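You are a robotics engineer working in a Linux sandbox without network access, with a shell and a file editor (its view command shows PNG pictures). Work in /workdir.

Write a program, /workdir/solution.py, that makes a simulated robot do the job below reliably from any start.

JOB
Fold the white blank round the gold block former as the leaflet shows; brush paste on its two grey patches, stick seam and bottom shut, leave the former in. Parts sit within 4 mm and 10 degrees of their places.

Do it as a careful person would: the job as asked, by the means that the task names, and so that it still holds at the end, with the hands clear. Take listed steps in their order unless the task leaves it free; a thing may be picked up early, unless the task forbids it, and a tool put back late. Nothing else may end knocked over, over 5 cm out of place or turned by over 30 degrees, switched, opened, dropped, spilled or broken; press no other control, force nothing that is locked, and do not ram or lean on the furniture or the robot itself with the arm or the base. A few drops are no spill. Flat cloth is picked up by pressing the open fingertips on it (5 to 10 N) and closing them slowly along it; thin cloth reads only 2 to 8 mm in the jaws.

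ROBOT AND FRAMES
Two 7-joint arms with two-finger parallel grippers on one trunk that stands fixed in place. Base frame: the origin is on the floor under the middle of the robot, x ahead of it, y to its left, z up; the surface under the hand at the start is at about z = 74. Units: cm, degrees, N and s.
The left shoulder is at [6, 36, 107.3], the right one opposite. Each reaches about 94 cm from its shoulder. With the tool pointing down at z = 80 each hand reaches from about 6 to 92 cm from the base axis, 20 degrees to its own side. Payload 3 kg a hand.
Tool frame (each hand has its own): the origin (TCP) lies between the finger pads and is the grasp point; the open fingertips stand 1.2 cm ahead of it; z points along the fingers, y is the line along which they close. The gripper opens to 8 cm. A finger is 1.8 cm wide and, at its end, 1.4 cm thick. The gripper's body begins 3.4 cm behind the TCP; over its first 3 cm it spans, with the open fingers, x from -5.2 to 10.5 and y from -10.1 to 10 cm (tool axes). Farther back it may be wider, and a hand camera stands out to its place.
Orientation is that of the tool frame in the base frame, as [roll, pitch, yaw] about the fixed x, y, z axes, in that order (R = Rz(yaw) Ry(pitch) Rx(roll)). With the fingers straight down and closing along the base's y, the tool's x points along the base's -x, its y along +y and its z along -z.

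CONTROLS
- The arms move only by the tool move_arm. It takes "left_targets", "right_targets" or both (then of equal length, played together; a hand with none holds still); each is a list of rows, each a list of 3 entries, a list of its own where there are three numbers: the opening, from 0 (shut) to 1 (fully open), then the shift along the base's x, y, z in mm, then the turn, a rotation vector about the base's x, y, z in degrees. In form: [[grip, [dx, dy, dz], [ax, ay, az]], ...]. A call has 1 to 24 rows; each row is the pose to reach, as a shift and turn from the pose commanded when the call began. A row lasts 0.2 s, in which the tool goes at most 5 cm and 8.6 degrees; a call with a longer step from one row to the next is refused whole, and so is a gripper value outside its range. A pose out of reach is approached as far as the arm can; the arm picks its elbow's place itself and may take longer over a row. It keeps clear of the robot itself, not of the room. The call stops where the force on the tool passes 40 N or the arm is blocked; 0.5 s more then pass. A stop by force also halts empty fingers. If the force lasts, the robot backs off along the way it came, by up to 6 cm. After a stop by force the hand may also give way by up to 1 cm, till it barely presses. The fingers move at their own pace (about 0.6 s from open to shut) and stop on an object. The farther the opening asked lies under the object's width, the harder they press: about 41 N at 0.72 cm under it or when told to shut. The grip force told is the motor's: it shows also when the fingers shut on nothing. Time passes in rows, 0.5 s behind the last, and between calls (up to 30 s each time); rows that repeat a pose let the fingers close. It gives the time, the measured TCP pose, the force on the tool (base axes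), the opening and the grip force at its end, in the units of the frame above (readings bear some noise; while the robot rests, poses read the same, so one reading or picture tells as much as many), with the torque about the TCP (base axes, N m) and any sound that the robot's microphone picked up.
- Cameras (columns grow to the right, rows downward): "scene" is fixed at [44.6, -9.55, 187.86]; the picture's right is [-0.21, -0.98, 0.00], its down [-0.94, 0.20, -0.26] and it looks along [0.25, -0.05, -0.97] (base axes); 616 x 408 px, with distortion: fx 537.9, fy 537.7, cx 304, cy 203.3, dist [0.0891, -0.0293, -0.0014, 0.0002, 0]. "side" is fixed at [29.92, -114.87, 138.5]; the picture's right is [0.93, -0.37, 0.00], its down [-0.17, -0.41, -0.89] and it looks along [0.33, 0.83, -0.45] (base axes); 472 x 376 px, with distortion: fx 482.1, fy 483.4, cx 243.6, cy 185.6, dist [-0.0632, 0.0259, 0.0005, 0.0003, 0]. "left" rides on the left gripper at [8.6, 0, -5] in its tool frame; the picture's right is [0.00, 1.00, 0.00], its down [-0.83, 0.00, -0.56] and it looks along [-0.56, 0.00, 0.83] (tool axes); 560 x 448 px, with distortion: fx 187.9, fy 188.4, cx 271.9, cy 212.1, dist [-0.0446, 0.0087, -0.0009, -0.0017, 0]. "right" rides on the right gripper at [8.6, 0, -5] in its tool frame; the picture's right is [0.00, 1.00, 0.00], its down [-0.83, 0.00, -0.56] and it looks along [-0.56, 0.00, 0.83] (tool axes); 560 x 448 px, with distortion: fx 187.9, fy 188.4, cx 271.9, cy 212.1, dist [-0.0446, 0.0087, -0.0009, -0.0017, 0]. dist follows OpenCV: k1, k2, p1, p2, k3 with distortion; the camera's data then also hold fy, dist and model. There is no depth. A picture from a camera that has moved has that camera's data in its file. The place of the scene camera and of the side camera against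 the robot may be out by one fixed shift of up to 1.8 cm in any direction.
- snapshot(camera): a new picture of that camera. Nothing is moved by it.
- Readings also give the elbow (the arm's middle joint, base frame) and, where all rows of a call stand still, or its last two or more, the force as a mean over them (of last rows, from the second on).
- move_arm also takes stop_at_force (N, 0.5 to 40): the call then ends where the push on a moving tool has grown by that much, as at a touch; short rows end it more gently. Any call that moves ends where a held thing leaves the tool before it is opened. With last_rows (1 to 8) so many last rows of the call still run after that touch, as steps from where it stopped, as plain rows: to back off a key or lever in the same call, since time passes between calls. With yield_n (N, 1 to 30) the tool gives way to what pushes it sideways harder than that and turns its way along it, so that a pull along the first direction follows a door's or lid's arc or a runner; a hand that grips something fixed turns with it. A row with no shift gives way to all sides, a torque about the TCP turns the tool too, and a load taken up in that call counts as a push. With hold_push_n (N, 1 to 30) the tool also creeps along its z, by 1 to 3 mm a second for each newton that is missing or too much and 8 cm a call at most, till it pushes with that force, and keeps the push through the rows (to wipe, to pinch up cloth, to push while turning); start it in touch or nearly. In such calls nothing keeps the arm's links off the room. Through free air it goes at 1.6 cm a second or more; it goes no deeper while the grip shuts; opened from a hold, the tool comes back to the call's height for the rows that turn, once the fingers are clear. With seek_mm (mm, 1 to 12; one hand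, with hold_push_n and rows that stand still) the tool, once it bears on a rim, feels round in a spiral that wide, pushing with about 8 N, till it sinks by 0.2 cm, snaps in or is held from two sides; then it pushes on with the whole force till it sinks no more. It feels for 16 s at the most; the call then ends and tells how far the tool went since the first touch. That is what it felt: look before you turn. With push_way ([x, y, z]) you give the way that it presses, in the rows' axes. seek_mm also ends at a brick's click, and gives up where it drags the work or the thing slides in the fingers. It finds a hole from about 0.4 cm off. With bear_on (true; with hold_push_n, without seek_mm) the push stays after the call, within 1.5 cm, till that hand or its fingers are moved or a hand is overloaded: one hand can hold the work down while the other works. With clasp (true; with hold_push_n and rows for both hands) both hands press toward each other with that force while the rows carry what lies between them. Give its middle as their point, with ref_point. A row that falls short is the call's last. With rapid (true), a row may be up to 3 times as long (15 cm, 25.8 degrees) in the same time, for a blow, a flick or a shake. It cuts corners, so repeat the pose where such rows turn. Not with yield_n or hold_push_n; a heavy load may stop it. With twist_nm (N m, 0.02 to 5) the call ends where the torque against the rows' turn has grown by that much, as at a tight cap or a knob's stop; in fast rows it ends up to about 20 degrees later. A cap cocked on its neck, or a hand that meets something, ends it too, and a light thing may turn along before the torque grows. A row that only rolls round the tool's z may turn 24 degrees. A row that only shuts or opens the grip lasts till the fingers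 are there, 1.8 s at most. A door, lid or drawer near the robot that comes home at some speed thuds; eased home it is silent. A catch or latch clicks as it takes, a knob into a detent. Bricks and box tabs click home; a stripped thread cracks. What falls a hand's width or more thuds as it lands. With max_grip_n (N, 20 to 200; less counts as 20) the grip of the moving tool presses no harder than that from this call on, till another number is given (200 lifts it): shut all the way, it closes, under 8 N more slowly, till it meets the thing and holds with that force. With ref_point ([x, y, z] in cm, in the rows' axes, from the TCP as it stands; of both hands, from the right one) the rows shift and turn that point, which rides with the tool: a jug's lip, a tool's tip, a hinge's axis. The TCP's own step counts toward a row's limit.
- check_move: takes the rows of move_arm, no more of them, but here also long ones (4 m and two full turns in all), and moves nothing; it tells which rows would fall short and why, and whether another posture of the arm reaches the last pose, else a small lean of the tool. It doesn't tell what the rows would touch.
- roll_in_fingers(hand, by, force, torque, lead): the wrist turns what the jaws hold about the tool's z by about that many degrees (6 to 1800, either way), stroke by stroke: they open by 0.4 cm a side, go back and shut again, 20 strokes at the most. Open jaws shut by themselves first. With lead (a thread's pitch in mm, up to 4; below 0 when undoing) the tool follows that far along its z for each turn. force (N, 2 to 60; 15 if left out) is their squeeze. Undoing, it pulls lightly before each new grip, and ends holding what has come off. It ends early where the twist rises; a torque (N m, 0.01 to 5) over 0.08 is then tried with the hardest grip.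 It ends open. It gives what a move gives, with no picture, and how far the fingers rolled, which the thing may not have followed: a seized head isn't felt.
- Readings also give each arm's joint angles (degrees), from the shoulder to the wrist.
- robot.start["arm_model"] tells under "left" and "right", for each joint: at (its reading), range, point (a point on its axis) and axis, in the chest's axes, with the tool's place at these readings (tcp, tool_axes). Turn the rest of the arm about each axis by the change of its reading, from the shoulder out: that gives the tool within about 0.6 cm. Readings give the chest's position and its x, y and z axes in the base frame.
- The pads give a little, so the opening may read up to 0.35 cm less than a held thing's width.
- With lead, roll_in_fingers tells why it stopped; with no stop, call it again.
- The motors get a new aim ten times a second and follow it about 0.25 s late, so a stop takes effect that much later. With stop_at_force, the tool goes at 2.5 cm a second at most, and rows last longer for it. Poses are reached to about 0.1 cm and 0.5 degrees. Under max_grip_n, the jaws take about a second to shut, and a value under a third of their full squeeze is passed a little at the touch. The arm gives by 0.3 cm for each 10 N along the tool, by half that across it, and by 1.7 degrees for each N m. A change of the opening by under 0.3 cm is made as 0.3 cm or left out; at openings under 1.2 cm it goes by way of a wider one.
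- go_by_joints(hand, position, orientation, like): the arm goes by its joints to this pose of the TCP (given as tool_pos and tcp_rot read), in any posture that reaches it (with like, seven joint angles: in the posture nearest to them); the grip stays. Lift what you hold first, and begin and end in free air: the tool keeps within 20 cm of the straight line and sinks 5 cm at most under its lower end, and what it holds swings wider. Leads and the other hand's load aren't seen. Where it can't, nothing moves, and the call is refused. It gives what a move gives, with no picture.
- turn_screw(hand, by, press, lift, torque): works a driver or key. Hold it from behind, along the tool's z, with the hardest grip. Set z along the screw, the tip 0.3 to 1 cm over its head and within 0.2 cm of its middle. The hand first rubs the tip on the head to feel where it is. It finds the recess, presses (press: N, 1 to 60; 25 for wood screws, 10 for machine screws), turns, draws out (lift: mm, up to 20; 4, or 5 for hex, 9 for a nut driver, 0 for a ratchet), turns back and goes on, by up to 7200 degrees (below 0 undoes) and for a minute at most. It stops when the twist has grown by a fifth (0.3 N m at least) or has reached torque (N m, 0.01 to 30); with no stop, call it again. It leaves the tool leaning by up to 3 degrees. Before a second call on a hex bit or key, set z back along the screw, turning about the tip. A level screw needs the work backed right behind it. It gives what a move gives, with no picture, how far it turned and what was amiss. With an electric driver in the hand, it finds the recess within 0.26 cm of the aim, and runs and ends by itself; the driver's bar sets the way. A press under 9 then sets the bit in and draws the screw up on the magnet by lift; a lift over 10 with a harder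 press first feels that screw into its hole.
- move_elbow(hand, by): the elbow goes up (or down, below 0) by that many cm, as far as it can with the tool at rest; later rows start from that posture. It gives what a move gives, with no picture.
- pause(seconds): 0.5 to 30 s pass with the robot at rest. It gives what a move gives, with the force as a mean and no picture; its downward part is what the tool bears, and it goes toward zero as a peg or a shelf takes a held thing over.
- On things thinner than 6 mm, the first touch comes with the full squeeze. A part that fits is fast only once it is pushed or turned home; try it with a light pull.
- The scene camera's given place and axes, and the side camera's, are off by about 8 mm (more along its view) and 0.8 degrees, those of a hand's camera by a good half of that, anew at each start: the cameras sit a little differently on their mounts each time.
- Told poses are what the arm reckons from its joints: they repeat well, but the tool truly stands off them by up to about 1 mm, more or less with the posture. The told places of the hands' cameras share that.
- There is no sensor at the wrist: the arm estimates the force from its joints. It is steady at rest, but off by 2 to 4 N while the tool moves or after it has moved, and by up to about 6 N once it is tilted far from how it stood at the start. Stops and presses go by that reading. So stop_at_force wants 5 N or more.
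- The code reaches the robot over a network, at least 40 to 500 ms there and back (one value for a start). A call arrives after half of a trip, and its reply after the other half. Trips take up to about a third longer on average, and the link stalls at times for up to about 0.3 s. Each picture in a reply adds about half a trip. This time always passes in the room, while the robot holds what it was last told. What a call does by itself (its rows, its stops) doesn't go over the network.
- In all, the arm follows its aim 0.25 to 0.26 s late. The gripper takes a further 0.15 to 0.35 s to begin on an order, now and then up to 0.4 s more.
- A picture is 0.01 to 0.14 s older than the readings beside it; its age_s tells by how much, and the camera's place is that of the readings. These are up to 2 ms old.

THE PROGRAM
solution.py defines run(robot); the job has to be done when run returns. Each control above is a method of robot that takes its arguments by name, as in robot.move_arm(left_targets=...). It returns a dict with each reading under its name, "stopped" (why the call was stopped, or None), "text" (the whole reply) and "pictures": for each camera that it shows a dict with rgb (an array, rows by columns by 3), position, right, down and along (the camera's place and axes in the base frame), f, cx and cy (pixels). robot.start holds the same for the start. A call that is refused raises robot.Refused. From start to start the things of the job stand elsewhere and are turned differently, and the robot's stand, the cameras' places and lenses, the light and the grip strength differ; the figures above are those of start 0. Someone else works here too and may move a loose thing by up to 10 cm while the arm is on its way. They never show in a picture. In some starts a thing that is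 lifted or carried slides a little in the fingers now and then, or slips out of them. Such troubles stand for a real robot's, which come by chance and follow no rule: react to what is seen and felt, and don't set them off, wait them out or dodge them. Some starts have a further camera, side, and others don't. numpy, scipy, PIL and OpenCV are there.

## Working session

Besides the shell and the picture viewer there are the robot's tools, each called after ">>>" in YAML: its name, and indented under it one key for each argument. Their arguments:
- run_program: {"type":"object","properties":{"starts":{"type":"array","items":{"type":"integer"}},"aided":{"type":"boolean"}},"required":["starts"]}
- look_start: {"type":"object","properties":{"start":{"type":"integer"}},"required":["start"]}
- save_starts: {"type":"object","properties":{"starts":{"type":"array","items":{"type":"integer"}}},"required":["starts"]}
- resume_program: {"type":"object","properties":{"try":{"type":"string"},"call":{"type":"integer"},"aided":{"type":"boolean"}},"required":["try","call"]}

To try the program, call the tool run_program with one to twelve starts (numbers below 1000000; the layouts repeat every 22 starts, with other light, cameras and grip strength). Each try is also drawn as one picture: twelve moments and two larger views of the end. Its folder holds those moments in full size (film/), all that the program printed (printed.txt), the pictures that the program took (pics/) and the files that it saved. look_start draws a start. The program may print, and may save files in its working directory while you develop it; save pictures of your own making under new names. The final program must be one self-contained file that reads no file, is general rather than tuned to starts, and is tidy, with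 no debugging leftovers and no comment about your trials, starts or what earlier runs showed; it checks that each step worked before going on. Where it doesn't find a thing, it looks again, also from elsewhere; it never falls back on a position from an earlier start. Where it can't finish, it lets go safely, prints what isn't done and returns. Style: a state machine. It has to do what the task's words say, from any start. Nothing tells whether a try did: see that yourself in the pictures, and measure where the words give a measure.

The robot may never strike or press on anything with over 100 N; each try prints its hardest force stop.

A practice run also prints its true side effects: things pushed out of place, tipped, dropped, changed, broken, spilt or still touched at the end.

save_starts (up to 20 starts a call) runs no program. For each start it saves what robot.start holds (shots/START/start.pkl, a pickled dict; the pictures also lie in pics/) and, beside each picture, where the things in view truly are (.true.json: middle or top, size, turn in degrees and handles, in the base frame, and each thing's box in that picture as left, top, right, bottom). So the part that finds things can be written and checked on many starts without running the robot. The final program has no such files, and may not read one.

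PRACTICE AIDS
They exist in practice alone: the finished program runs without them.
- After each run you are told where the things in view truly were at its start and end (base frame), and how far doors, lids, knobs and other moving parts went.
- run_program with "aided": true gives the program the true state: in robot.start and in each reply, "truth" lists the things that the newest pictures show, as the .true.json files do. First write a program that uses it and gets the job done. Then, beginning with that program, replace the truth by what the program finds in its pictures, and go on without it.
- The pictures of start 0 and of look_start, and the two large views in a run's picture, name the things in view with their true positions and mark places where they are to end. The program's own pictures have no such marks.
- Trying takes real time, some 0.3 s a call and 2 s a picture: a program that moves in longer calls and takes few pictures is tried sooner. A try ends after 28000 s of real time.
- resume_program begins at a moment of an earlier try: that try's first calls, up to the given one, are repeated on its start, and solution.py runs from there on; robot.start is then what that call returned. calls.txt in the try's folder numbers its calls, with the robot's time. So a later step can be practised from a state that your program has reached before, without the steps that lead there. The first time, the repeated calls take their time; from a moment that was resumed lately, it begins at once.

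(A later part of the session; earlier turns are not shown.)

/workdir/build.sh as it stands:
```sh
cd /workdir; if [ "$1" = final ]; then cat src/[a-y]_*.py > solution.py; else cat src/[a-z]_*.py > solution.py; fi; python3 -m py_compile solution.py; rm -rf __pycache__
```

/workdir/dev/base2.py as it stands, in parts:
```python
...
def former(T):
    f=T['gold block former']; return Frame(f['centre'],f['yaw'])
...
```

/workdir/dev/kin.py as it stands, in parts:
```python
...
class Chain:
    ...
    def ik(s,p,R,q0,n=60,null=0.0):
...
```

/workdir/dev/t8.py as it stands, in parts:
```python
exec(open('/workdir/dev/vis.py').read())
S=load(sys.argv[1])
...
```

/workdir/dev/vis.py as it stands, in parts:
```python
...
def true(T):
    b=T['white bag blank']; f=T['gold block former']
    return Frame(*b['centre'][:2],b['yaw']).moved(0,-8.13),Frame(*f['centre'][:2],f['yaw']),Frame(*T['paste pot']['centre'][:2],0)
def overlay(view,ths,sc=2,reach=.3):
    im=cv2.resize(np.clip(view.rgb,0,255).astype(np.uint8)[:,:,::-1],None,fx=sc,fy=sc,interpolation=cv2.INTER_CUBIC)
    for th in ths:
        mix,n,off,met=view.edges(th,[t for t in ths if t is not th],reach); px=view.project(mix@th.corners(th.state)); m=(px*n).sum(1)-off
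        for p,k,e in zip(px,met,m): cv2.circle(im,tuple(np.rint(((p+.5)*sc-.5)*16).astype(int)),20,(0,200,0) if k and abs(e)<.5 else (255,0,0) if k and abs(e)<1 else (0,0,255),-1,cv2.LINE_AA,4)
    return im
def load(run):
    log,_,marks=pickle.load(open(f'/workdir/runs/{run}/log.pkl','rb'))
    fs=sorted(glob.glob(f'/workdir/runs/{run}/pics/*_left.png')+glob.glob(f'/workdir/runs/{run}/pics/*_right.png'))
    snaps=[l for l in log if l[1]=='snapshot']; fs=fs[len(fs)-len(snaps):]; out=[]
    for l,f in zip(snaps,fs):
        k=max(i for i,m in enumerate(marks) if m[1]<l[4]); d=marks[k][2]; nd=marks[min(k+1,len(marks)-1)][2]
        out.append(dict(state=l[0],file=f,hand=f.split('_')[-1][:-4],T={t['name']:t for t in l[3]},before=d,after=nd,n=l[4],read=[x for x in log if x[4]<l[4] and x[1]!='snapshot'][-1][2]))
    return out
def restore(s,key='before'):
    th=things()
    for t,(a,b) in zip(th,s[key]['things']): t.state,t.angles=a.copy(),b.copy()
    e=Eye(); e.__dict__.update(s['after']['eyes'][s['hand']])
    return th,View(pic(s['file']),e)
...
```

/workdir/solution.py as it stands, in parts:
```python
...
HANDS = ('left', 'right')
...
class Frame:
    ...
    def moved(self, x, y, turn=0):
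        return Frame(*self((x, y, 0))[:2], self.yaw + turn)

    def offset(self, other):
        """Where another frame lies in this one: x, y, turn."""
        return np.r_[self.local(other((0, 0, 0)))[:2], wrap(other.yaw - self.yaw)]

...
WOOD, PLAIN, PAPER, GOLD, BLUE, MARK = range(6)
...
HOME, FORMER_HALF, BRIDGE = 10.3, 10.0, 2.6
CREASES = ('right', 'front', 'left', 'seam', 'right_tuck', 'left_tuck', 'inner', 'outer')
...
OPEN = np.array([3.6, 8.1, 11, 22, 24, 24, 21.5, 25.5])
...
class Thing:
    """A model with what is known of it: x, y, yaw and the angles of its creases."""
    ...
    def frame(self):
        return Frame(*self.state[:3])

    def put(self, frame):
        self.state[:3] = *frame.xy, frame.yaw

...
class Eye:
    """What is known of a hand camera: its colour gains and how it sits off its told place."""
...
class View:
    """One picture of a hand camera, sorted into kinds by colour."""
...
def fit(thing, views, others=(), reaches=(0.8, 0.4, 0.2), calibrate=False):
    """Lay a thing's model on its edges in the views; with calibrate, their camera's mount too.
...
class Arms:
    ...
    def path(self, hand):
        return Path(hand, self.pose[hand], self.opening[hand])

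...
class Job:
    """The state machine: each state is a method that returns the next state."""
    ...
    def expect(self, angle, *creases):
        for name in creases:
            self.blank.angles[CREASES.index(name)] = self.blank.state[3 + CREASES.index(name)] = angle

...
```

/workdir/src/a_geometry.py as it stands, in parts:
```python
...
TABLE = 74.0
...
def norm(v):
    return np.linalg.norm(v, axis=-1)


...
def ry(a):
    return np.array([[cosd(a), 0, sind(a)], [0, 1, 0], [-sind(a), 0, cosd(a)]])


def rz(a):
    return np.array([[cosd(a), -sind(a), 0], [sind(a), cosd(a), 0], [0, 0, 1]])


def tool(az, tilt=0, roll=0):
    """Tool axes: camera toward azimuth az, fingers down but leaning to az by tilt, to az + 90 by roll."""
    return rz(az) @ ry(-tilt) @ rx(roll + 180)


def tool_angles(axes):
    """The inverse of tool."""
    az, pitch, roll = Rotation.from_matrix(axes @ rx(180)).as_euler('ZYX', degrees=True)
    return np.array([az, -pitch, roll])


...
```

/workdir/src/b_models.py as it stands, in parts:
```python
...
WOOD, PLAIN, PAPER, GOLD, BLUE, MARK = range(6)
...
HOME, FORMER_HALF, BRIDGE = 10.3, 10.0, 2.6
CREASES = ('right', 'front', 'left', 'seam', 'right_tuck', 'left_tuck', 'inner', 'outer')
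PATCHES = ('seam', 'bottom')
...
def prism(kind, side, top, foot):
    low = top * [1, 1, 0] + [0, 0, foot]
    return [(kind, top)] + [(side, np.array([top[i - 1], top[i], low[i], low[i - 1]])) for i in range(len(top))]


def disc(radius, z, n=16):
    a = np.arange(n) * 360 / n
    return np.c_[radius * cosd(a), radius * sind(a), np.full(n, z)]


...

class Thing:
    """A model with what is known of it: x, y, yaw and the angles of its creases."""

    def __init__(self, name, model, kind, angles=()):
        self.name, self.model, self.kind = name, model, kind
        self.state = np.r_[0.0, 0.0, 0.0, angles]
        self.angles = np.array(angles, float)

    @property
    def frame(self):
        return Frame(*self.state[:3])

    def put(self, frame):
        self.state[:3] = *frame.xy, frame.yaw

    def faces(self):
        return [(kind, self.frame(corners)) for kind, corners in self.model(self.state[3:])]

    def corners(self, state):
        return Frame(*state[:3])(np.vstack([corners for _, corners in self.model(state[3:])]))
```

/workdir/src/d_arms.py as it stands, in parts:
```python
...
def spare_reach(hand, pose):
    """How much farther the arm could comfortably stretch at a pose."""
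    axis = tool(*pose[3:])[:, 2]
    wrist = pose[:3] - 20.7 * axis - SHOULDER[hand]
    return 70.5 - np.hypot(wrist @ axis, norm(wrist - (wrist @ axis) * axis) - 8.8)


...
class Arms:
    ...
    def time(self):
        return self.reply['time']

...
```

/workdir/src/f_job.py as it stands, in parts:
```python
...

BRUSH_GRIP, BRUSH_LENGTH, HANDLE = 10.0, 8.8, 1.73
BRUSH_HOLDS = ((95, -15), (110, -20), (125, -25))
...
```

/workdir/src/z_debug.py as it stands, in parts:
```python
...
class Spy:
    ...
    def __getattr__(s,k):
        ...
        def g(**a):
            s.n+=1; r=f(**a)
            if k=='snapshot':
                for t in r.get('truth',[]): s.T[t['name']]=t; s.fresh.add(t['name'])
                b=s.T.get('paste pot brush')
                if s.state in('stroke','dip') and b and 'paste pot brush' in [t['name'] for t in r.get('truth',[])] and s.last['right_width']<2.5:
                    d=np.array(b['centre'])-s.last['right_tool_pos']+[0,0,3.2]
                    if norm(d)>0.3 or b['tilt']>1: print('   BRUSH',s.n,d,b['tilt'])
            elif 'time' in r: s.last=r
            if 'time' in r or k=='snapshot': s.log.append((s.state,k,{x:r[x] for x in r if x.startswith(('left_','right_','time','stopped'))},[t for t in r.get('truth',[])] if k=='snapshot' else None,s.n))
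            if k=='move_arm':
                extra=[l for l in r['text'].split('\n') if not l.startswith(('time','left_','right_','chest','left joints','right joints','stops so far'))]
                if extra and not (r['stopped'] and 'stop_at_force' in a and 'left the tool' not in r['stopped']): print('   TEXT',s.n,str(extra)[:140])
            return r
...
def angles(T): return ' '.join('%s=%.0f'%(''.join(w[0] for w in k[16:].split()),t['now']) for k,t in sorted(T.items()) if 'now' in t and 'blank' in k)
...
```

View /tmp/m.png

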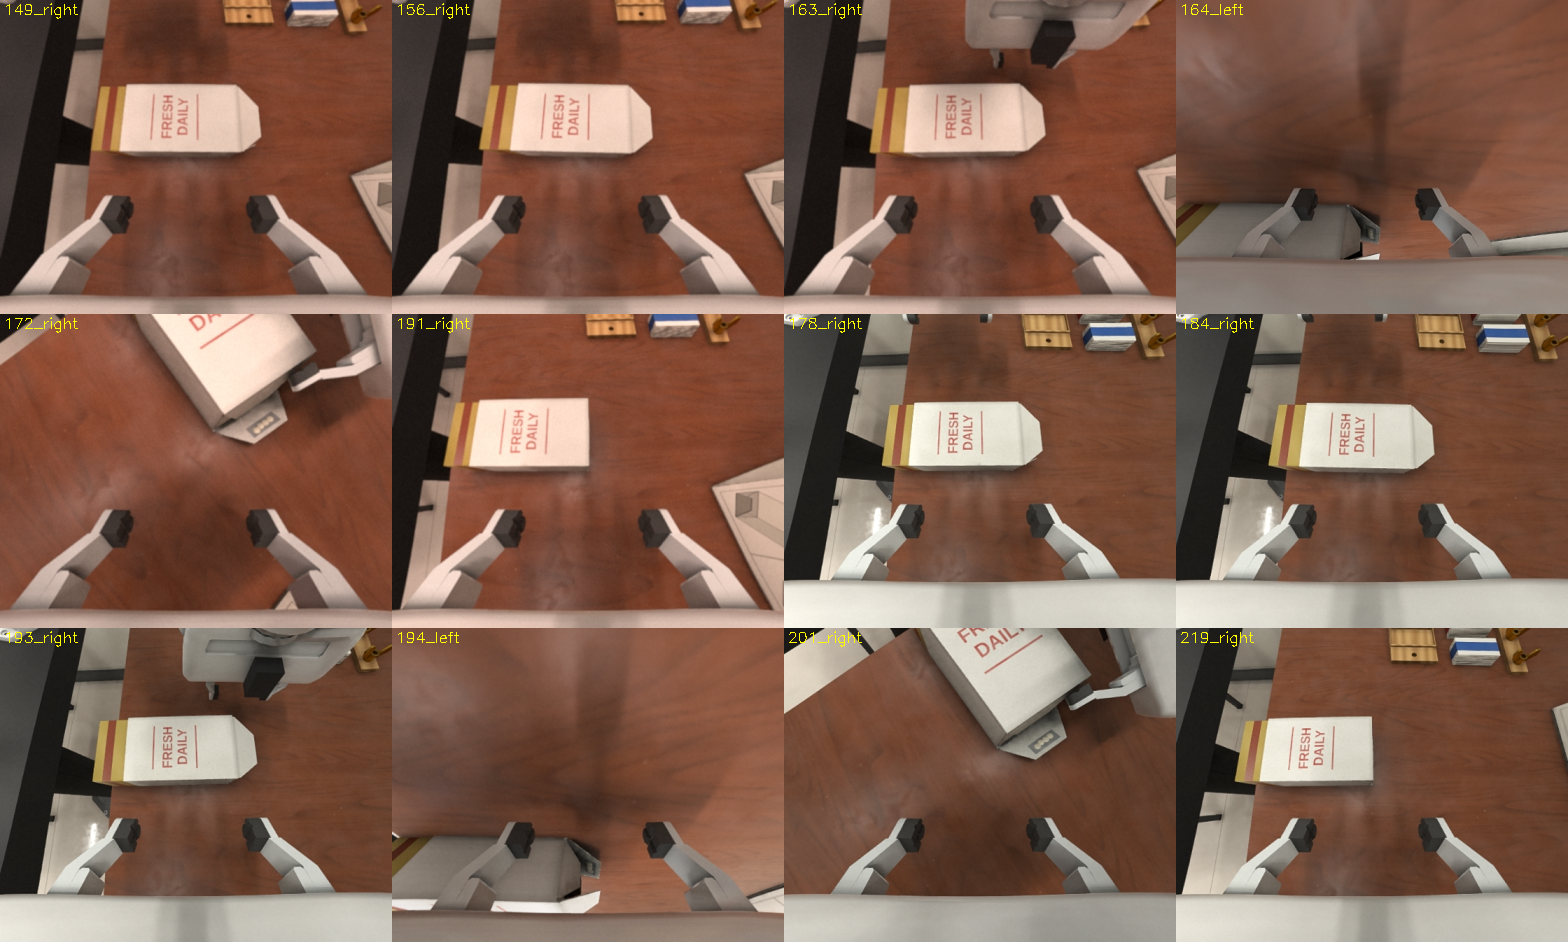

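```bash
cd /workdir; cat dev/vis.py | head -40; cat > dev/off.py <<'E'
import sys,pickle,json,glob,os; sys.path.insert(0,'/workdir'); sys.dont_write_bytecode=True
from solution import *
from PIL import Image
def pic(f):
    d=json.load(open(f[:-4]+'.json')); d['rgb']=np.array(Image.open(f).convert('RGB')); return d
def job(run,state,nth=0):
    log,_,marks=pickle.load(open(f'/workdir/runs/{run}/log.pkl','rb'))
    d=[x for x in marks if x[0]==state][nth][2]
    j=Job.__new__(Job); j.eyes={h:Eye() for h in HANDS}
    j.blank,j.former,j.pot=Thing('blank',blank_model,PAPER,OPEN),Thing('former',former_model,GOLD),Thing('pot',pot_model,BLUE)
    for t,(a,b) in zip((j.blank,j.former,j.pot),d['things']): t.state,t.angles=a.copy(),b.copy()
    for h,e in d['eyes'].items(): j.eyes[h].__dict__.update(e)
    j.log=log
    return j
def view(j,run,name): return View(pic(f'/workdir/runs/{run}/pics/{name}.png'),j.eyes[name.split('_')[1]])
def snaps(run):
    """(state, file name, truth) of each snapshot"""
    log=pickle.load(open(f'/workdir/runs/{run}/log.pkl','rb'))[0]
    fs=sorted(os.path.basename(f)[:-4] for f in glob.glob(f'/workdir/runs/{run}/pics/*.png') if not os.path.basename(f).startswith('000'))
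    ss=[e for e in log if e[1]=='snapshot']
    return [(e[0],f,{t['name']:t for t in e[3]}) for e,f in zip(ss,fs[-len(ss):])]
E
cat > /tmp/t.py <<'E'
sys=__import__('sys'); sys.path.insert(0,'/workdir/dev')
from off import *
for run in ('045_start14','045_start22'):
    j=job(run,'inspect'); f=snaps(run)[-1][1]; v=view(j,run,f)
    j.expect(90,*CREASES); j.former.put(j.blank.frame.moved(0,HOME))
    b=j.blank.frame
    print(f,fit(j.former,[v],[j.blank],(1.5,.8,.4,.2)),b.offset(j.former.frame))
    print(fit(j.blank,[v],[j.former],(1.5,.8,.4,.2)),b.offset(j.blank.frame))
    j.former.put(j.blank.frame.moved(0,HOME))
    print(fit(j.former,[v],[j.blank],(1.5,.8,.4,.2)),j.blank.frame.offset(j.former.frame))
E
python3 /tmp/t.py
```

```text
import json,glob,pickle,time,sys
exec(compile(''.join(open(f).read() for f in sorted(glob.glob('/workdir/src/[a-y]_*.py'))),'/workdir/solution.py','exec'))
np.set_printoptions(precision=2,suppress=True,linewidth=200)
def pic(path):
    c=json.load(open(path[:-4]+'.json')); c['rgb']=cv2.imread(path)[:,:,::-1].copy(); return c
def things(): return Thing('blank',blank_model,PAPER,OPEN),Thing('former',former_model,GOLD),Thing('pot',pot_model,BLUE)
def true(T):
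    b=T['white bag blank']; f=T['gold block former']
    return Frame(*b['centre'][:2],b['yaw']).moved(0,-8.13),Frame(*f['centre'][:2],f['yaw']),Frame(*T['paste pot']['centre'][:2],0)
def overlay(view,ths,sc=2,reach=.3):
    im=cv2.resize(np.clip(view.rgb,0,255).astype(np.uint8)[:,:,::-1],None,fx=sc,fy=sc,interpolation=cv2.INTER_CUBIC)
    for th in ths:
        mix,n,off,met=view.edges(th,[t for t in ths if t is not th],reach); px=view.project(mix@th.corners(th.state)); m=(px*n).sum(1)-off
        for p,k,e in zip(px,met,m): cv2.circle(im,tuple(np.rint(((p+.5)*sc-.5)*16).astype(int)),20,(0,200,0) if k and abs(e)<.5 else (255,0,0) if k and abs(e)<1 else (0,0,255),-1,cv2.LINE_AA,4)
    return im
def load(run):
    log,_,marks=pickle.load(open(f'/workdir/runs/{run}/log.pkl','rb'))
    fs=sorted(glob.glob(f'/workdir/runs/{run}/pics/*_left.png')+glob.glob(f'/workdir/runs/{run}/pics/*_right.png'))
    snaps=[l for l in log if l[1]=='snapshot']; fs=fs[len(fs)-len(snaps):]; out=[]
    for l,f in zip(snaps,fs):
        k=max(i for i,m in enumerate(marks) if m[1]<l[4]); d=marks[k][2]; nd=marks[min(k+1,len(marks)-1)][2]
        out.append(dict(state=l[0],file=f,hand=f.split('_')[-1][:-4],T={t['name']:t for t in l[3]},before=d,after=nd,n=l[4],read=[x for x in log if x[4]<l[4] and x[1]!='snapshot'][-1][2]))
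    return out
def restore(s,key='before'):
    th=things()
    for t,(a,b) in zip(th,s[key]['things']): t.state,t.angles=a.copy(),b.copy()
    e=Eye(); e.__dict__.update(s['after']['eyes'][s['hand']])
    return th,View(pic(s['file']),e)
TN=dict(zip(CREASES,['right side','front','left side','seam flap','right tuck','left tuck','inner bottom flap','outer bottom flap']))
def tang(T,c): return T.get('white bag blank '+TN[c],{}).get('now')
191_right (array([0.64]), array([94])) [-0.1   9.91 -0.23]
(array([1.]), array([76])) [-0.05 -0.36 -0.1 ]
(array([0.9]), array([82])) [-0.03 10.28 -0.03]
219_right (array([0.94]), array([66])) [-0.01 10.07 -0.29]
(array([0.99]), array([118])) [ 0.  -0.3 -0.2]
(array([0.94]), array([70])) [-0.04 10.36 -0.08]
```

```bash
cd /workdir; grep -h -e BRUSH -e "left the tool" runs/*/printed.txt | cut -c1-150 | sort | uniq -c | head -20; grep -l -e BRUSH -e "left the tool" runs/*/printed.txt; ls runs/040_start1/film runs/030_start24/film; python3 - <<'E'
import json
d=json.load(open('/workdir/shots/1/pics/000_scene.true.json')); d=d if isinstance(d,list) else d.get('things',d)
for t in d:
    if 'paste' in t['name']: print(t)
E
```

```text
      1    BRUSH 105 [ 0.05 -0.33 -0.1 ] 0
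      1    TEXT 29 ['stopped in row 5 (left hand): the held thing left the tool; the commanded pose is now the measured one']
      1    TEXT 58 ['heard: thud', 'stopped in row 12 (right hand): the held thing left the tool; the commanded pose is now the measured one']
      1    TEXT 66 ['heard: thud', 'stopped in row 11 (right hand): the held thing left the tool; the commanded pose is now the measured one']
      1    TEXT ['stopped in row 4 (right hand): the held thing left the tool; the commanded pose is now the measured one']
      1 dip: the move ended early: stopped in row 12 (right hand): the held thing left the tool; the commanded pose is now the measured one
      1 relay: the move ended early: stopped in row 5 (left hand): the held thing left the tool; the commanded pose is now the measured one
      1 seat: the move ended early: stopped in row 4 (right hand): the held thing left the tool; the commanded pose is now the measured one
      1 stroke: the move ended early: stopped in row 11 (right hand): the held thing left the tool; the commanded pose is now the measured one
runs/027_start21/printed.txt
runs/030_start24/printed.txt
runs/031_start6/printed.txt
runs/040_start1/printed.txt
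runs/042_start15/printed.txt
runs/030_start24/film:
00_0s.png
01_13s.png
02_25s.png
03_32s.png
04_44s.png
05_55s.png
06_66s.png
07_76s.png
08_87s.png
09_94s.png
10_109s.png
11_117s.png

runs/040_start1/film:
00_0s.png
01_8s.png
02_19s.png
03_27s.png
04_35s.png
05_48s.png
06_54s.png
07_66s.png
08_73s.png
09_78s.png
10_90s.png
11_94s.png
{'name': 'paste pot brush', 'centre': [53.1, -34.7, 80.8], 'size': [4.4, 4.4, 11.2], 'yaw': -69.0, 'tilt': 0, 'foot_top_z': [75.2, 86.4], 'box': [556, 319, 597, 350]}
{'name': 'paste pot', 'centre': [53.1, -34.7, 77.1], 'size': [5.8, 5.8, 6.2], 'yaw': -69.0, 'tilt': 0, 'foot_top_z': [74.0, 80.2], 'box': [536, 317, 587, 361]}
```

View /workdir/runs/040_start1/film.png

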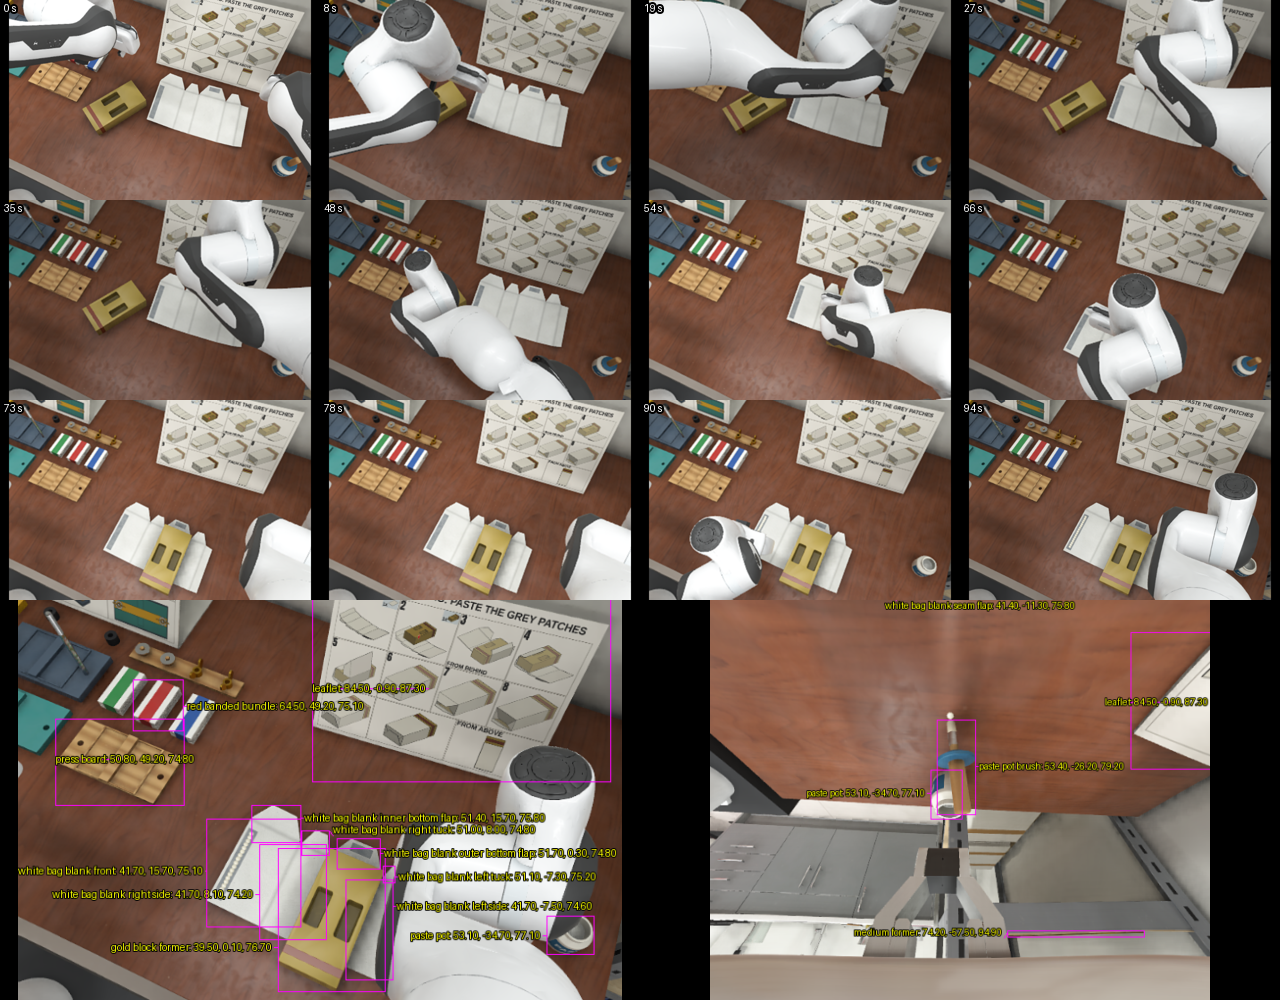

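```bash
cd /workdir; python3 - <<'E'
s=open('src/b_models.py').read()
s=s.replace('''class Thing:
    """A model with what is known of it: x, y, yaw and the angles of its creases."""
''','''def open_pot_model(_=None):
    return prism(PAPER, PAPER, disc(2.85, 4.7), 0.1) + prism(PAPER, PAPER, disc(2.1, 6.2), 4.7)


def brush_model(how):
    """The brush points along x; `how` is its cap's height, and its tip's rise in tens of degrees."""
    faces = (prism(BLUE, BLUE, disc(CAP, 0.2), -0.2) + [(BLUE, disc(CAP, -0.2))] + [(GOLD, disc(HANDLE / 2, -6, 8))]
             + prism(GOLD, GOLD, disc(HANDLE / 2, -0.2, 8), -6) + prism(PLAIN, PLAIN, disc(0.55, SHANK, 6), 0.2))
    return [(kind, corners @ ry(90 - 10 * how[1]).T + [0, 0, how[0]]) for kind, corners in faces]


class Thing:
    """A model with what is known of it: x, y, yaw and the model's own angles."""
''')
s=s.replace("CREASES = (","CAP, SHANK, HANDLE = 2.2, 5.2, 1.73\nCREASES = (")
s+='''

class Brush(Thing):
    def __init__(self):
        super().__init__('brush', brush_model, BLUE, (0, 0))

    @property
    def cap(self):
        return self.frame((0, 0, self.state[3]))

    @property
    def axis(self):
        """The way from the cap to the tip."""
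        return rz(self.state[2]) @ ry(-10 * self.state[4])[:, 0]

    def place(self, cap, yaw, rise):
        self.angles = np.array([cap[2] - TABLE, rise / 10])
        self.state = np.r_[cap[:2], yaw, self.angles]
'''
open('src/b_models.py','w').write(s)
s=open('src/f_job.py').read()
s=s.replace("BRUSH_GRIP, BRUSH_LENGTH, HANDLE = 10.0, 8.8, 1.73","BRUSH_GRIP, BRUSH_LENGTH = 10.0, 8.8")
open('src/f_job.py','w').write(s)
E
sh build.sh; cat > /tmp/t.py <<'E'
import sys; sys.path.insert(0,'/workdir/dev')
from vis import *
ims=[]
for run in ('045_start14','045_start22','042_start15','040_start26','037_start23'):
    S=[s for s in load(run) if s['state'] in('stroke','dip')]
    for s in S:
        r=s['read']; th,v=restore(s); R=Rotation.from_euler('xyz',r['right_tcp_rot'],degrees=True).as_matrix(); tcp=np.array(r['right_tool_pos'])
        o=''
        if r['right_width']<2.5:
            b=Brush(); b.place(tcp+[0,0,-3.6],tool_angles(R)[0],-90); t=time.time()
            sh=fit(b,[v],(),(1,.5,.3,.2)); o+='brush %s %s cap %s tip %s %.2fs'%(*sh,b.cap-tcp+[0,0,3.6],b.cap+SHANK*b.axis-tcp+[0,0,8.8],time.time()-t)
            if norm(tcp[:2]-th[2].state[:2])<3:
                j=Thing('jar',open_pot_model,PAPER); j.put(th[2].frame); sh=fit(j,[v],[b],(1.5,.8,.4,.2)); o+=' jar %s %s %s'%(*sh,j.state[:2]-th[2].state[:2])
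                if len(ims)<4 and s['state']=='dip': ims.append(overlay(v,[b,j],4)[400:1100,850:1330])
                ims=ims[:4]
            if s is S[0] or s is S[1] or 'jar' in o and s['state']=='dip': print(run,s['state'],o)
cv2.imwrite('/tmp/m.png',np.hstack(ims))
E
python3 /tmp/t.py
```

```text
045_start14 stroke brush [0.85] [66] cap [0.04 0.07 0.11] tip [0.04 0.1  0.11] 0.08s jar [0.98] [46] [-0.01 -0.07]
045_start14 stroke brush [0.91] [64] cap [ 0.1   0.06 -0.02] tip [ 0.07  0.06 -0.02] 0.08s
045_start14 dip brush [0.94] [66] cap [0.04 0.07 0.07] tip [0.04 0.12 0.07] 0.08s jar [0.98] [52] [-0.   -0.05]
045_start14 dip brush [0.91] [68] cap [0.03 0.08 0.07] tip [0.02 0.16 0.07] 0.08s jar [0.96] [48] [-0.   -0.03]
045_start22 stroke brush [0.85] [68] cap [ 0.01  0.09 -0.02] tip [ 0.02 -0.02 -0.02] 0.09s jar [0.94] [78] [-0.   -0.02]
045_start22 stroke brush [0.97] [68] cap [-0.01  0.08 -0.11] tip [-0.03  0.08 -0.11] 0.08s
045_start22 dip brush [0.89] [70] cap [0.04 0.11 0.03] tip [ 0.05 -0.02  0.03] 0.08s jar [0.95] [78] [ 0.01 -0.  ]
045_start22 dip brush [0.91] [68] cap [-0.07  0.06 -0.02] tip [-0.06 -0.07 -0.02] 0.08s jar [0.94] [78] [-0.07 -0.04]
042_start15 stroke brush [0.89] [76] cap [-0.    0.11 -0.02] tip [-0.01  0.2  -0.02] 0.09s jar [0.98] [60] [ 0.01 -0.05]
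042_start15 stroke brush [0.92] [74] cap [-0.16 -0.04 -0.07] tip [-0.13 -0.04 -0.07] 0.09s
042_start15 dip brush [0.92] [74] cap [-0.    0.14 -0.04] tip [-0.01  0.27 -0.04] 0.08s jar [0.98] [60] [ 0.03 -0.04]
042_start15 dip brush [0.89] [74] cap [ 0.    0.05 -0.01] tip [-0.    0.12 -0.01] 0.08s jar [0.89] [74] [0.03 0.03]
040_start26 stroke brush [0.92] [72] cap [0.04 0.2  0.18] tip [0.02 0.35 0.18] 0.08s jar [0.93] [74] [-0.01 -0.06]
040_start26 stroke brush [0.97] [68] cap [0.03 0.18 0.04] tip [0.   0.17 0.04] 0.08s
040_start26 dip brush [0.85] [68] cap [0.06 0.15 0.19] tip [0.05 0.22 0.19] 0.08s jar [0.91] [74] [ 0.02 -0.08]
040_start26 dip brush [0.89] [74] cap [-0.01  0.22  0.19] tip [-0.02  0.28  0.19] 0.08s jar [0.95] [62] [ 0.01 -0.08]
037_start23 stroke brush [1.] [66] cap [ 0.02  0.04 -0.03] tip [ 0.02  0.14 -0.03] 0.08s jar [0.88] [78] [ 0.01 -0.05]
037_start23 stroke brush [1.] [64] cap [-0.02 -0.02 -0.06] tip [ 0.03 -0.01 -0.06] 0.09s
037_start23 dip brush [0.97] [64] cap [ 0.02  0.   -0.01] tip [ 0.01  0.09 -0.01] 0.09s jar [0.88] [78] [ 0.01 -0.06]
037_start23 dip brush [0.97] [64] cap [ 0.03  0.11 -0.02] tip [ 0.02  0.23 -0.02] 0.08s jar [0.86] [78] [ 0.02 -0.04]
```

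View /tmp/m.png

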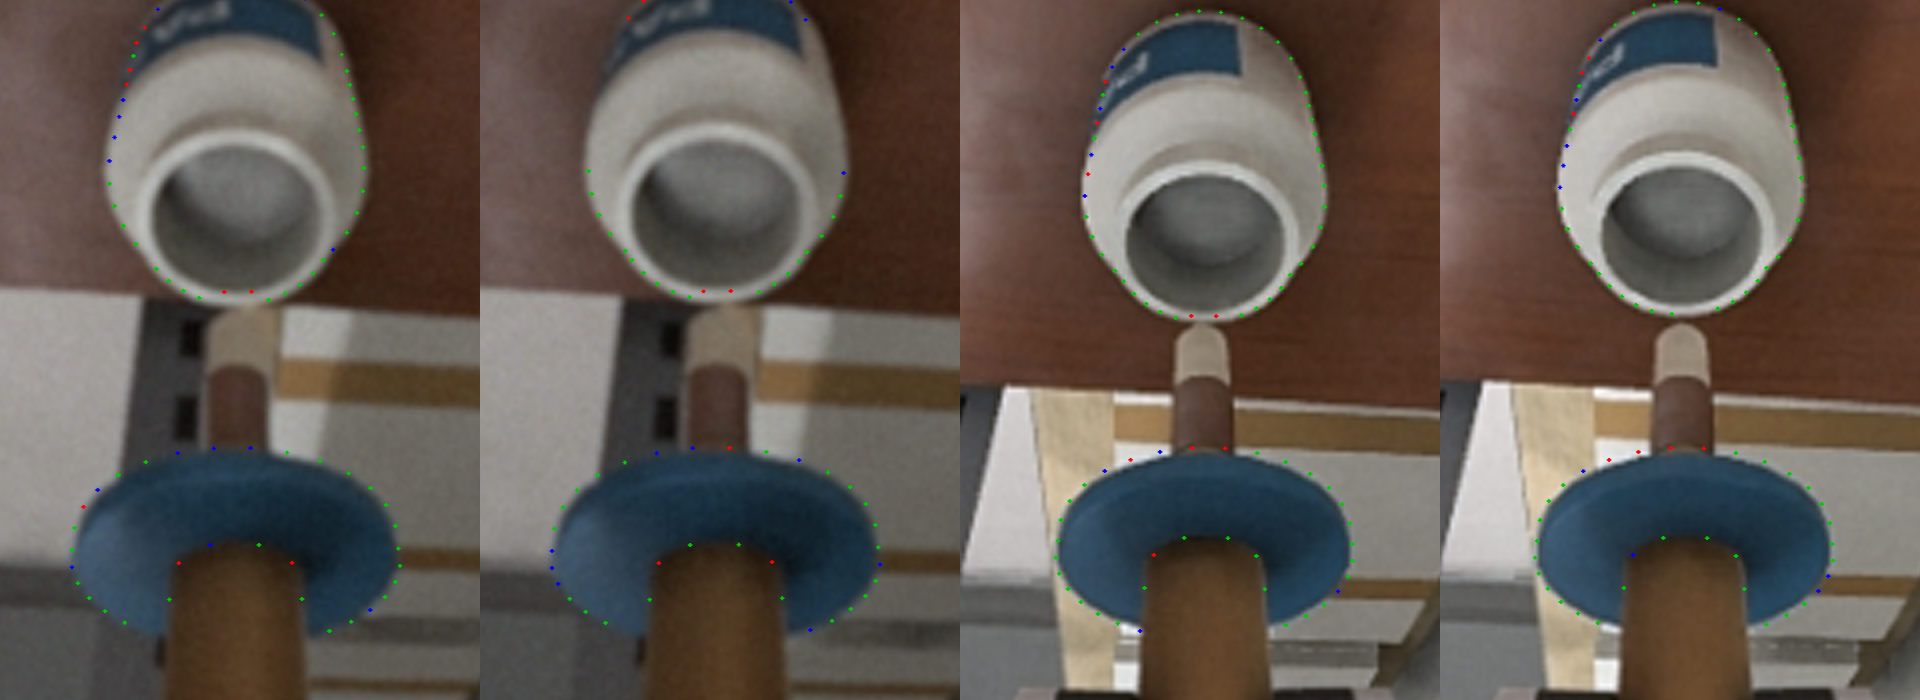

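```bash
cd /workdir; cat > /tmp/t.py <<'E'
import sys; sys.path.insert(0,'/workdir/dev')
from vis import *
from kin import Chain
st=pickle.load(open('shots/0/start.pkl','rb')); C=Chain(st,'right')
def go(poses,q):
    worst=99
    for a,b in zip(poses,poses[1:]):
        for t in np.linspace(0,1,8)[1:]:
            p=np.array(a)+(np.array(b)-np.array(a))*t; q,e,m=C.ik(p[:3],tool(*p[3:]),q,n=12)
    return q,e,m
for pot in ((53,-35),(54,-50),(58,-31),(62,-55),(73,-33),(80,-52),(85,-28)):
    o=''
    for az in (120,135,150,165):
        p0=(58,-20,102,az,0,0); q,_,_=C.ik(np.array(p0[:3]),tool(*p0[3:]),[17,0,0,124,0,55,-45-(az-242)])
        P=np.array((*pot,84,az,-57,0)); q,e,m=go([p0,(*pot,91,az,-57,0),P],q)
        o+=' | %d sp%.0f e%.1f m%.0f j7=%.0f'%(az,spare_reach('right',P),e,m,q[6])
    print(pot,o)
E
python3 /tmp/t.py
```

```text
(53, -35)  | 120 sp36 e12.9 m1 j7=118 | 135 sp39 e13.1 m1 j7=118 | 150 sp40 e8.3 m1 j7=118 | 165 sp40 e0.0 m1 j7=118
(54, -50)  | 120 sp36 e11.9 m1 j7=118 | 135 sp38 e0.1 m1 j7=118 | 150 sp37 e0.0 m1 j7=118 | 165 sp37 e1.7 m1 j7=108
(58, -31)  | 120 sp30 e0.0 m1 j7=118 | 135 sp33 e11.5 m1 j7=118 | 150 sp35 e0.1 m1 j7=118 | 165 sp36 e0.0 m1 j7=118
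(62, -55)  | 120 sp28 e1.7 m1 j7=118 | 135 sp29 e0.0 m1 j7=118 | 150 sp29 e0.0 m1 j7=118 | 165 sp29 e0.6 m1 j7=113
(73, -33)  | 120 sp17 e0.0 m1 j7=118 | 135 sp20 e0.0 m1 j7=118 | 150 sp22 e0.1 m1 j7=118 | 165 sp22 e0.0 m1 j7=118
(80, -52)  | 120 sp11 e0.3 m1 j7=118 | 135 sp13 e0.0 m1 j7=118 | 150 sp14 e0.0 m4 j7=112 | 165 sp14 e1.0 m1 j7=41
(85, -28)  | 120 sp4 e0.0 m5 j7=114 | 135 sp7 e0.0 m3 j7=116 | 150 sp9 e0.3 m1 j7=118 | 165 sp10 e0.0 m16 j7=102
```

```bash
cd /workdir; cat > /tmp/t.py <<'E'
import sys; sys.path.insert(0,'/workdir/dev')
from vis import *
from kin import Chain
st=pickle.load(open('shots/0/start.pkl','rb')); C=Chain(st,'right')
def go(poses,q):
    worst=99;we=0
    for a,b in zip(poses,poses[1:]):
        for t in np.linspace(0,1,12)[1:]:
            p=np.array(a)+(np.array(b)-np.array(a))*t; q,e,m=C.ik(p[:3],tool(*p[3:]),q,n=12); worst=min(worst,m); we=max(we,e)
    return q,we,worst
for tilt in (-45,-57):
  for pot in ((53,-35),(54,-50),(58,-31),(62,-55),(73,-33),(80,-52),(85,-28)):
    o=''
    for az in (435,450,465,150,165,180):
        a0=min(az,385); p0=(58,-20,102,a0,0,0); q,_,_=C.ik(np.array(p0[:3]),tool(*p0[3:]),[17,0,0,124,0,55,-45-(a0-242)])
        P=np.array((*pot,84,az,tilt,0)); q,e,m=go([p0]+([(58,-20,102,400,tilt,0)] if az>400 else [])+[(*pot,91,az,tilt,0),P],q)
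        o+=' | %d e%.0f m%2.0f %4.0f %3.0f %4.0f'%(az,e,m,*q[4:])
    print(tilt,pot,o)
E
python3 /tmp/t.py; python3 - <<'E'
import json,glob
o=[]
for s in range(22):
    T={}
    for f in glob.glob(f'/workdir/shots/{s}/pics/*.true.json'):
        d=json.load(open(f)); d=d if isinstance(d,list) else d.get('things',d)
        for t in d: T[t['name']]=t
    if 'paste pot' in T:
        p=T['paste pot']['centre']; r=[(round(p[1]-t['centre'][1]),n[:14]) for n,t in T.items() if t['centre'][1]<p[1]-3 and 'paste' not in n]
        o.append((s,sorted(r)[:1]))
print(o)
E
```

```text
-45 (53, -35)  | 435 e2 m 1  -52  70 -204 | 450 e3 m 1  -70  73 -205 | 465 e4 m 1  -88  77 -208 | 150 e9 m 1 -133  71  118 | 165 e11 m 1 -140  49  118 | 180 e8 m 1 -152  32  118
-45 (54, -50)  | 435 e3 m 1  -77  79 -207 | 450 e5 m 1  -91  77 -208 | 465 e7 m 1  -94  54 -208 | 150 e10 m 1 -140  43  118 | 165 e3 m 1 -152  27  117 | 180 e0 m19  141  29 -143
-45 (58, -31)  | 435 e1 m 1  -52  78 -205 | 450 e2 m 1  -73  83 -206 | 465 e4 m 1  -91  88 -208 | 150 e6 m 1 -129  73  118 | 165 e7 m 1 -134  50  118 | 180 e4 m 1 -145  32  118
-45 (62, -55)  | 435 e4 m 1  -91  93 -208 | 450 e6 m 1  -91  75 -208 | 465 e9 m 1  -93  52 -208 | 150 e3 m 1 -136  31  118 | 165 e3 m 1  -17 -32   15 | 180 e0 m29  135  15 -151
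-45 (73, -33)  | 435 e3 m 1  -90 109 -208 | 450 e5 m 1  -91  98 -208 | 465 e8 m 1  -91  83 -208 | 150 e1 m 1  -68  -5  118 | 165 e0 m 6  -48 -27   94 | 180 e0 m 6  -12 -27   21
-45 (80, -52)  | 435 e10 m 1  -90  96 -208 | 450 e11 m 1  -90  83 -208 | 465 e13 m 1  -91  67 -208 | 150 e0 m23  -32 -10   66 | 165 e0 m17  -11 -16   18 | 180 e0 m19   14 -14  -39
-45 (85, -28)  | 435 e13 m 1  -10  95 -208 | 450 e14 m 1  -42  89 -208 | 465 e14 m 1  -90  86 -208 | 150 e0 m31  -45  14   88 | 165 e0 m30  -30  -3   64 | 180 e0 m23   -9 -10   20
-57 (53, -35)  | 435 e1 m 1  -50  78 -204 | 450 e1 m 1  -66  76 -204 | 465 e2 m 1  -81  72 -205 | 150 e13 m 1 -152  87  118 | 165 e16 m 1 -158  65  118 | 180 e17 m 1 -163  47  111
-57 (54, -50)  | 435 e2 m 1  -71  79 -205 | 450 e3 m 1  -84  72 -207 | 465 e3 m 1  -96  60 -208 | 150 e16 m 1 -158  60  118 | 165 e15 m 1 -163  43  105 | 180 e13 m 1   -5 -32  -55
-57 (58, -31)  | 435 e1 m 1  -52  87 -205 | 450 e1 m 1  -69  86 -205 | 465 e2 m 1  -86  85 -207 | 150 e10 m 1 -148  89  118 | 165 e12 m 1 -153  67  118 | 180 e8 m 1 -162  48  118
-57 (62, -55)  | 435 e3 m 1  -90  97 -208 | 450 e5 m 1  -92  78 -208 | 465 e5 m 1  -96  55 -208 | 150 e8 m 1 -154  49  118 | 165 e2 m 1 -163  33  112 | 180 e0 m18  146  32 -162
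-57 (73, -33)  | 435 e4 m 1  -90 115 -208 | 450 e5 m 1  -91 102 -208 | 465 e7 m 1  -91  85 -208 | 150 e6 m 1 -138  68  118 | 165 e4 m 1 -145  49  118 | 180 e7 m 1   -2 -32   16
-57 (80, -52)  | 435 e10 m 1  -90 100 -208 | 450 e10 m 1  -90  85 -208 | 465 e11 m 1  -91  66 -208 | 150 e0 m 4  -41 -29  111 | 165 e1 m 1  -15 -32   38 | 180 e0 m 5   -5 -28  -30
-57 (85, -28)  | 435 e14 m 1  -10  94 -208 | 450 e15 m 1  -28  88 -208 | 465 e13 m 1  -90  88 -208 | 150 e0 m 1  -68  12  118 | 165 e0 m16  -38 -17   98 | 180 e0 m 6   -8 -27   33
[(1, [(23, 'medium former')]), (2, []), (3, []), (4, []), (5, []), (6, []), (7, []), (9, []), (10, []), (11, []), (12, []), (13, []), (15, []), (16, []), (17, []), (18, []), (19, []), (20, []), (21, [])]
```

```bash
cd /workdir; python3 - <<'E'
s=open('/tmp/t.py').read()
s=s[:s.index('for tilt in')]+'''
for pot in ((53,-35),(54,-50),(58,-31),(62,-55),(73,-33),(80,-52),(85,-28)):
    o=''
    for az in (275,295,315,335):
        p0=(58,-20,102,az,0,0); q,_,_=C.ik(np.array(p0[:3]),tool(*p0[3:]),[17,0,0,124,0,55,-45-(az-242)])
        P=np.array((*pot,84,az,76,0)); q,e,m=go([p0,(*pot,94,az,76,0),P],q)
        o+=' | %d sp%2.0f e%.0f m%2.0f %4.0f %3.0f %4.0f'%(az,spare_reach('right',P),e,m,*q[4:])
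    print(pot,o)
'''
open('/tmp/t.py','w').write(s)
E
python3 /tmp/t.py
```

```text
(53, -35)  | 275 sp26 e0 m44  -67  83  -21 | 295 sp33 e0 m32  -87  77  -17 | 315 sp38 e0 m22 -112  73  -12 | 335 sp40 e0 m16 -140  72   -6
(54, -50)  | 275 sp29 e0 m38  -83  73  -20 | 295 sp35 e0 m28 -108  68  -13 | 315 sp38 e0 m22 -136  67   -7 | 335 sp37 e1 m 1 -163  67    2
(58, -31)  | 275 sp20 e0 m51  -63  85  -27 | 295 sp27 e0 m43  -83  76  -22 | 315 sp32 e0 m33 -107  71  -16 | 335 sp35 e0 m26 -134  67  -10
(62, -55)  | 275 sp22 e0 m49  -83  67  -28 | 295 sp27 e0 m41 -109  60  -18 | 315 sp29 e0 m25 -139  57   -8 | 335 sp28 e3 m 1 -163  56    8
(73, -33)  | 275 sp 8 e0 m42  -61  83  -44 | 295 sp14 e0 m51  -80  67  -36 | 315 sp20 e0 m48 -105  56  -26 | 335 sp22 e0 m29 -135  50  -13
(80, -52)  | 275 sp 5 e0 m34  -64  68  -51 | 295 sp10 e0 m43  -86  49  -39 | 315 sp13 e0 m47 -117  38  -21 | 335 sp13 e0 m 8 -156  38   -4
(85, -28)  | 275 sp-5 e3 m 4    0  85  -74 | 295 sp 2 e0 m28  -66  69  -56 | 315 sp 7 e0 m38  -86  48  -44 | 335 sp10 e0 m41 -115  32  -23
```

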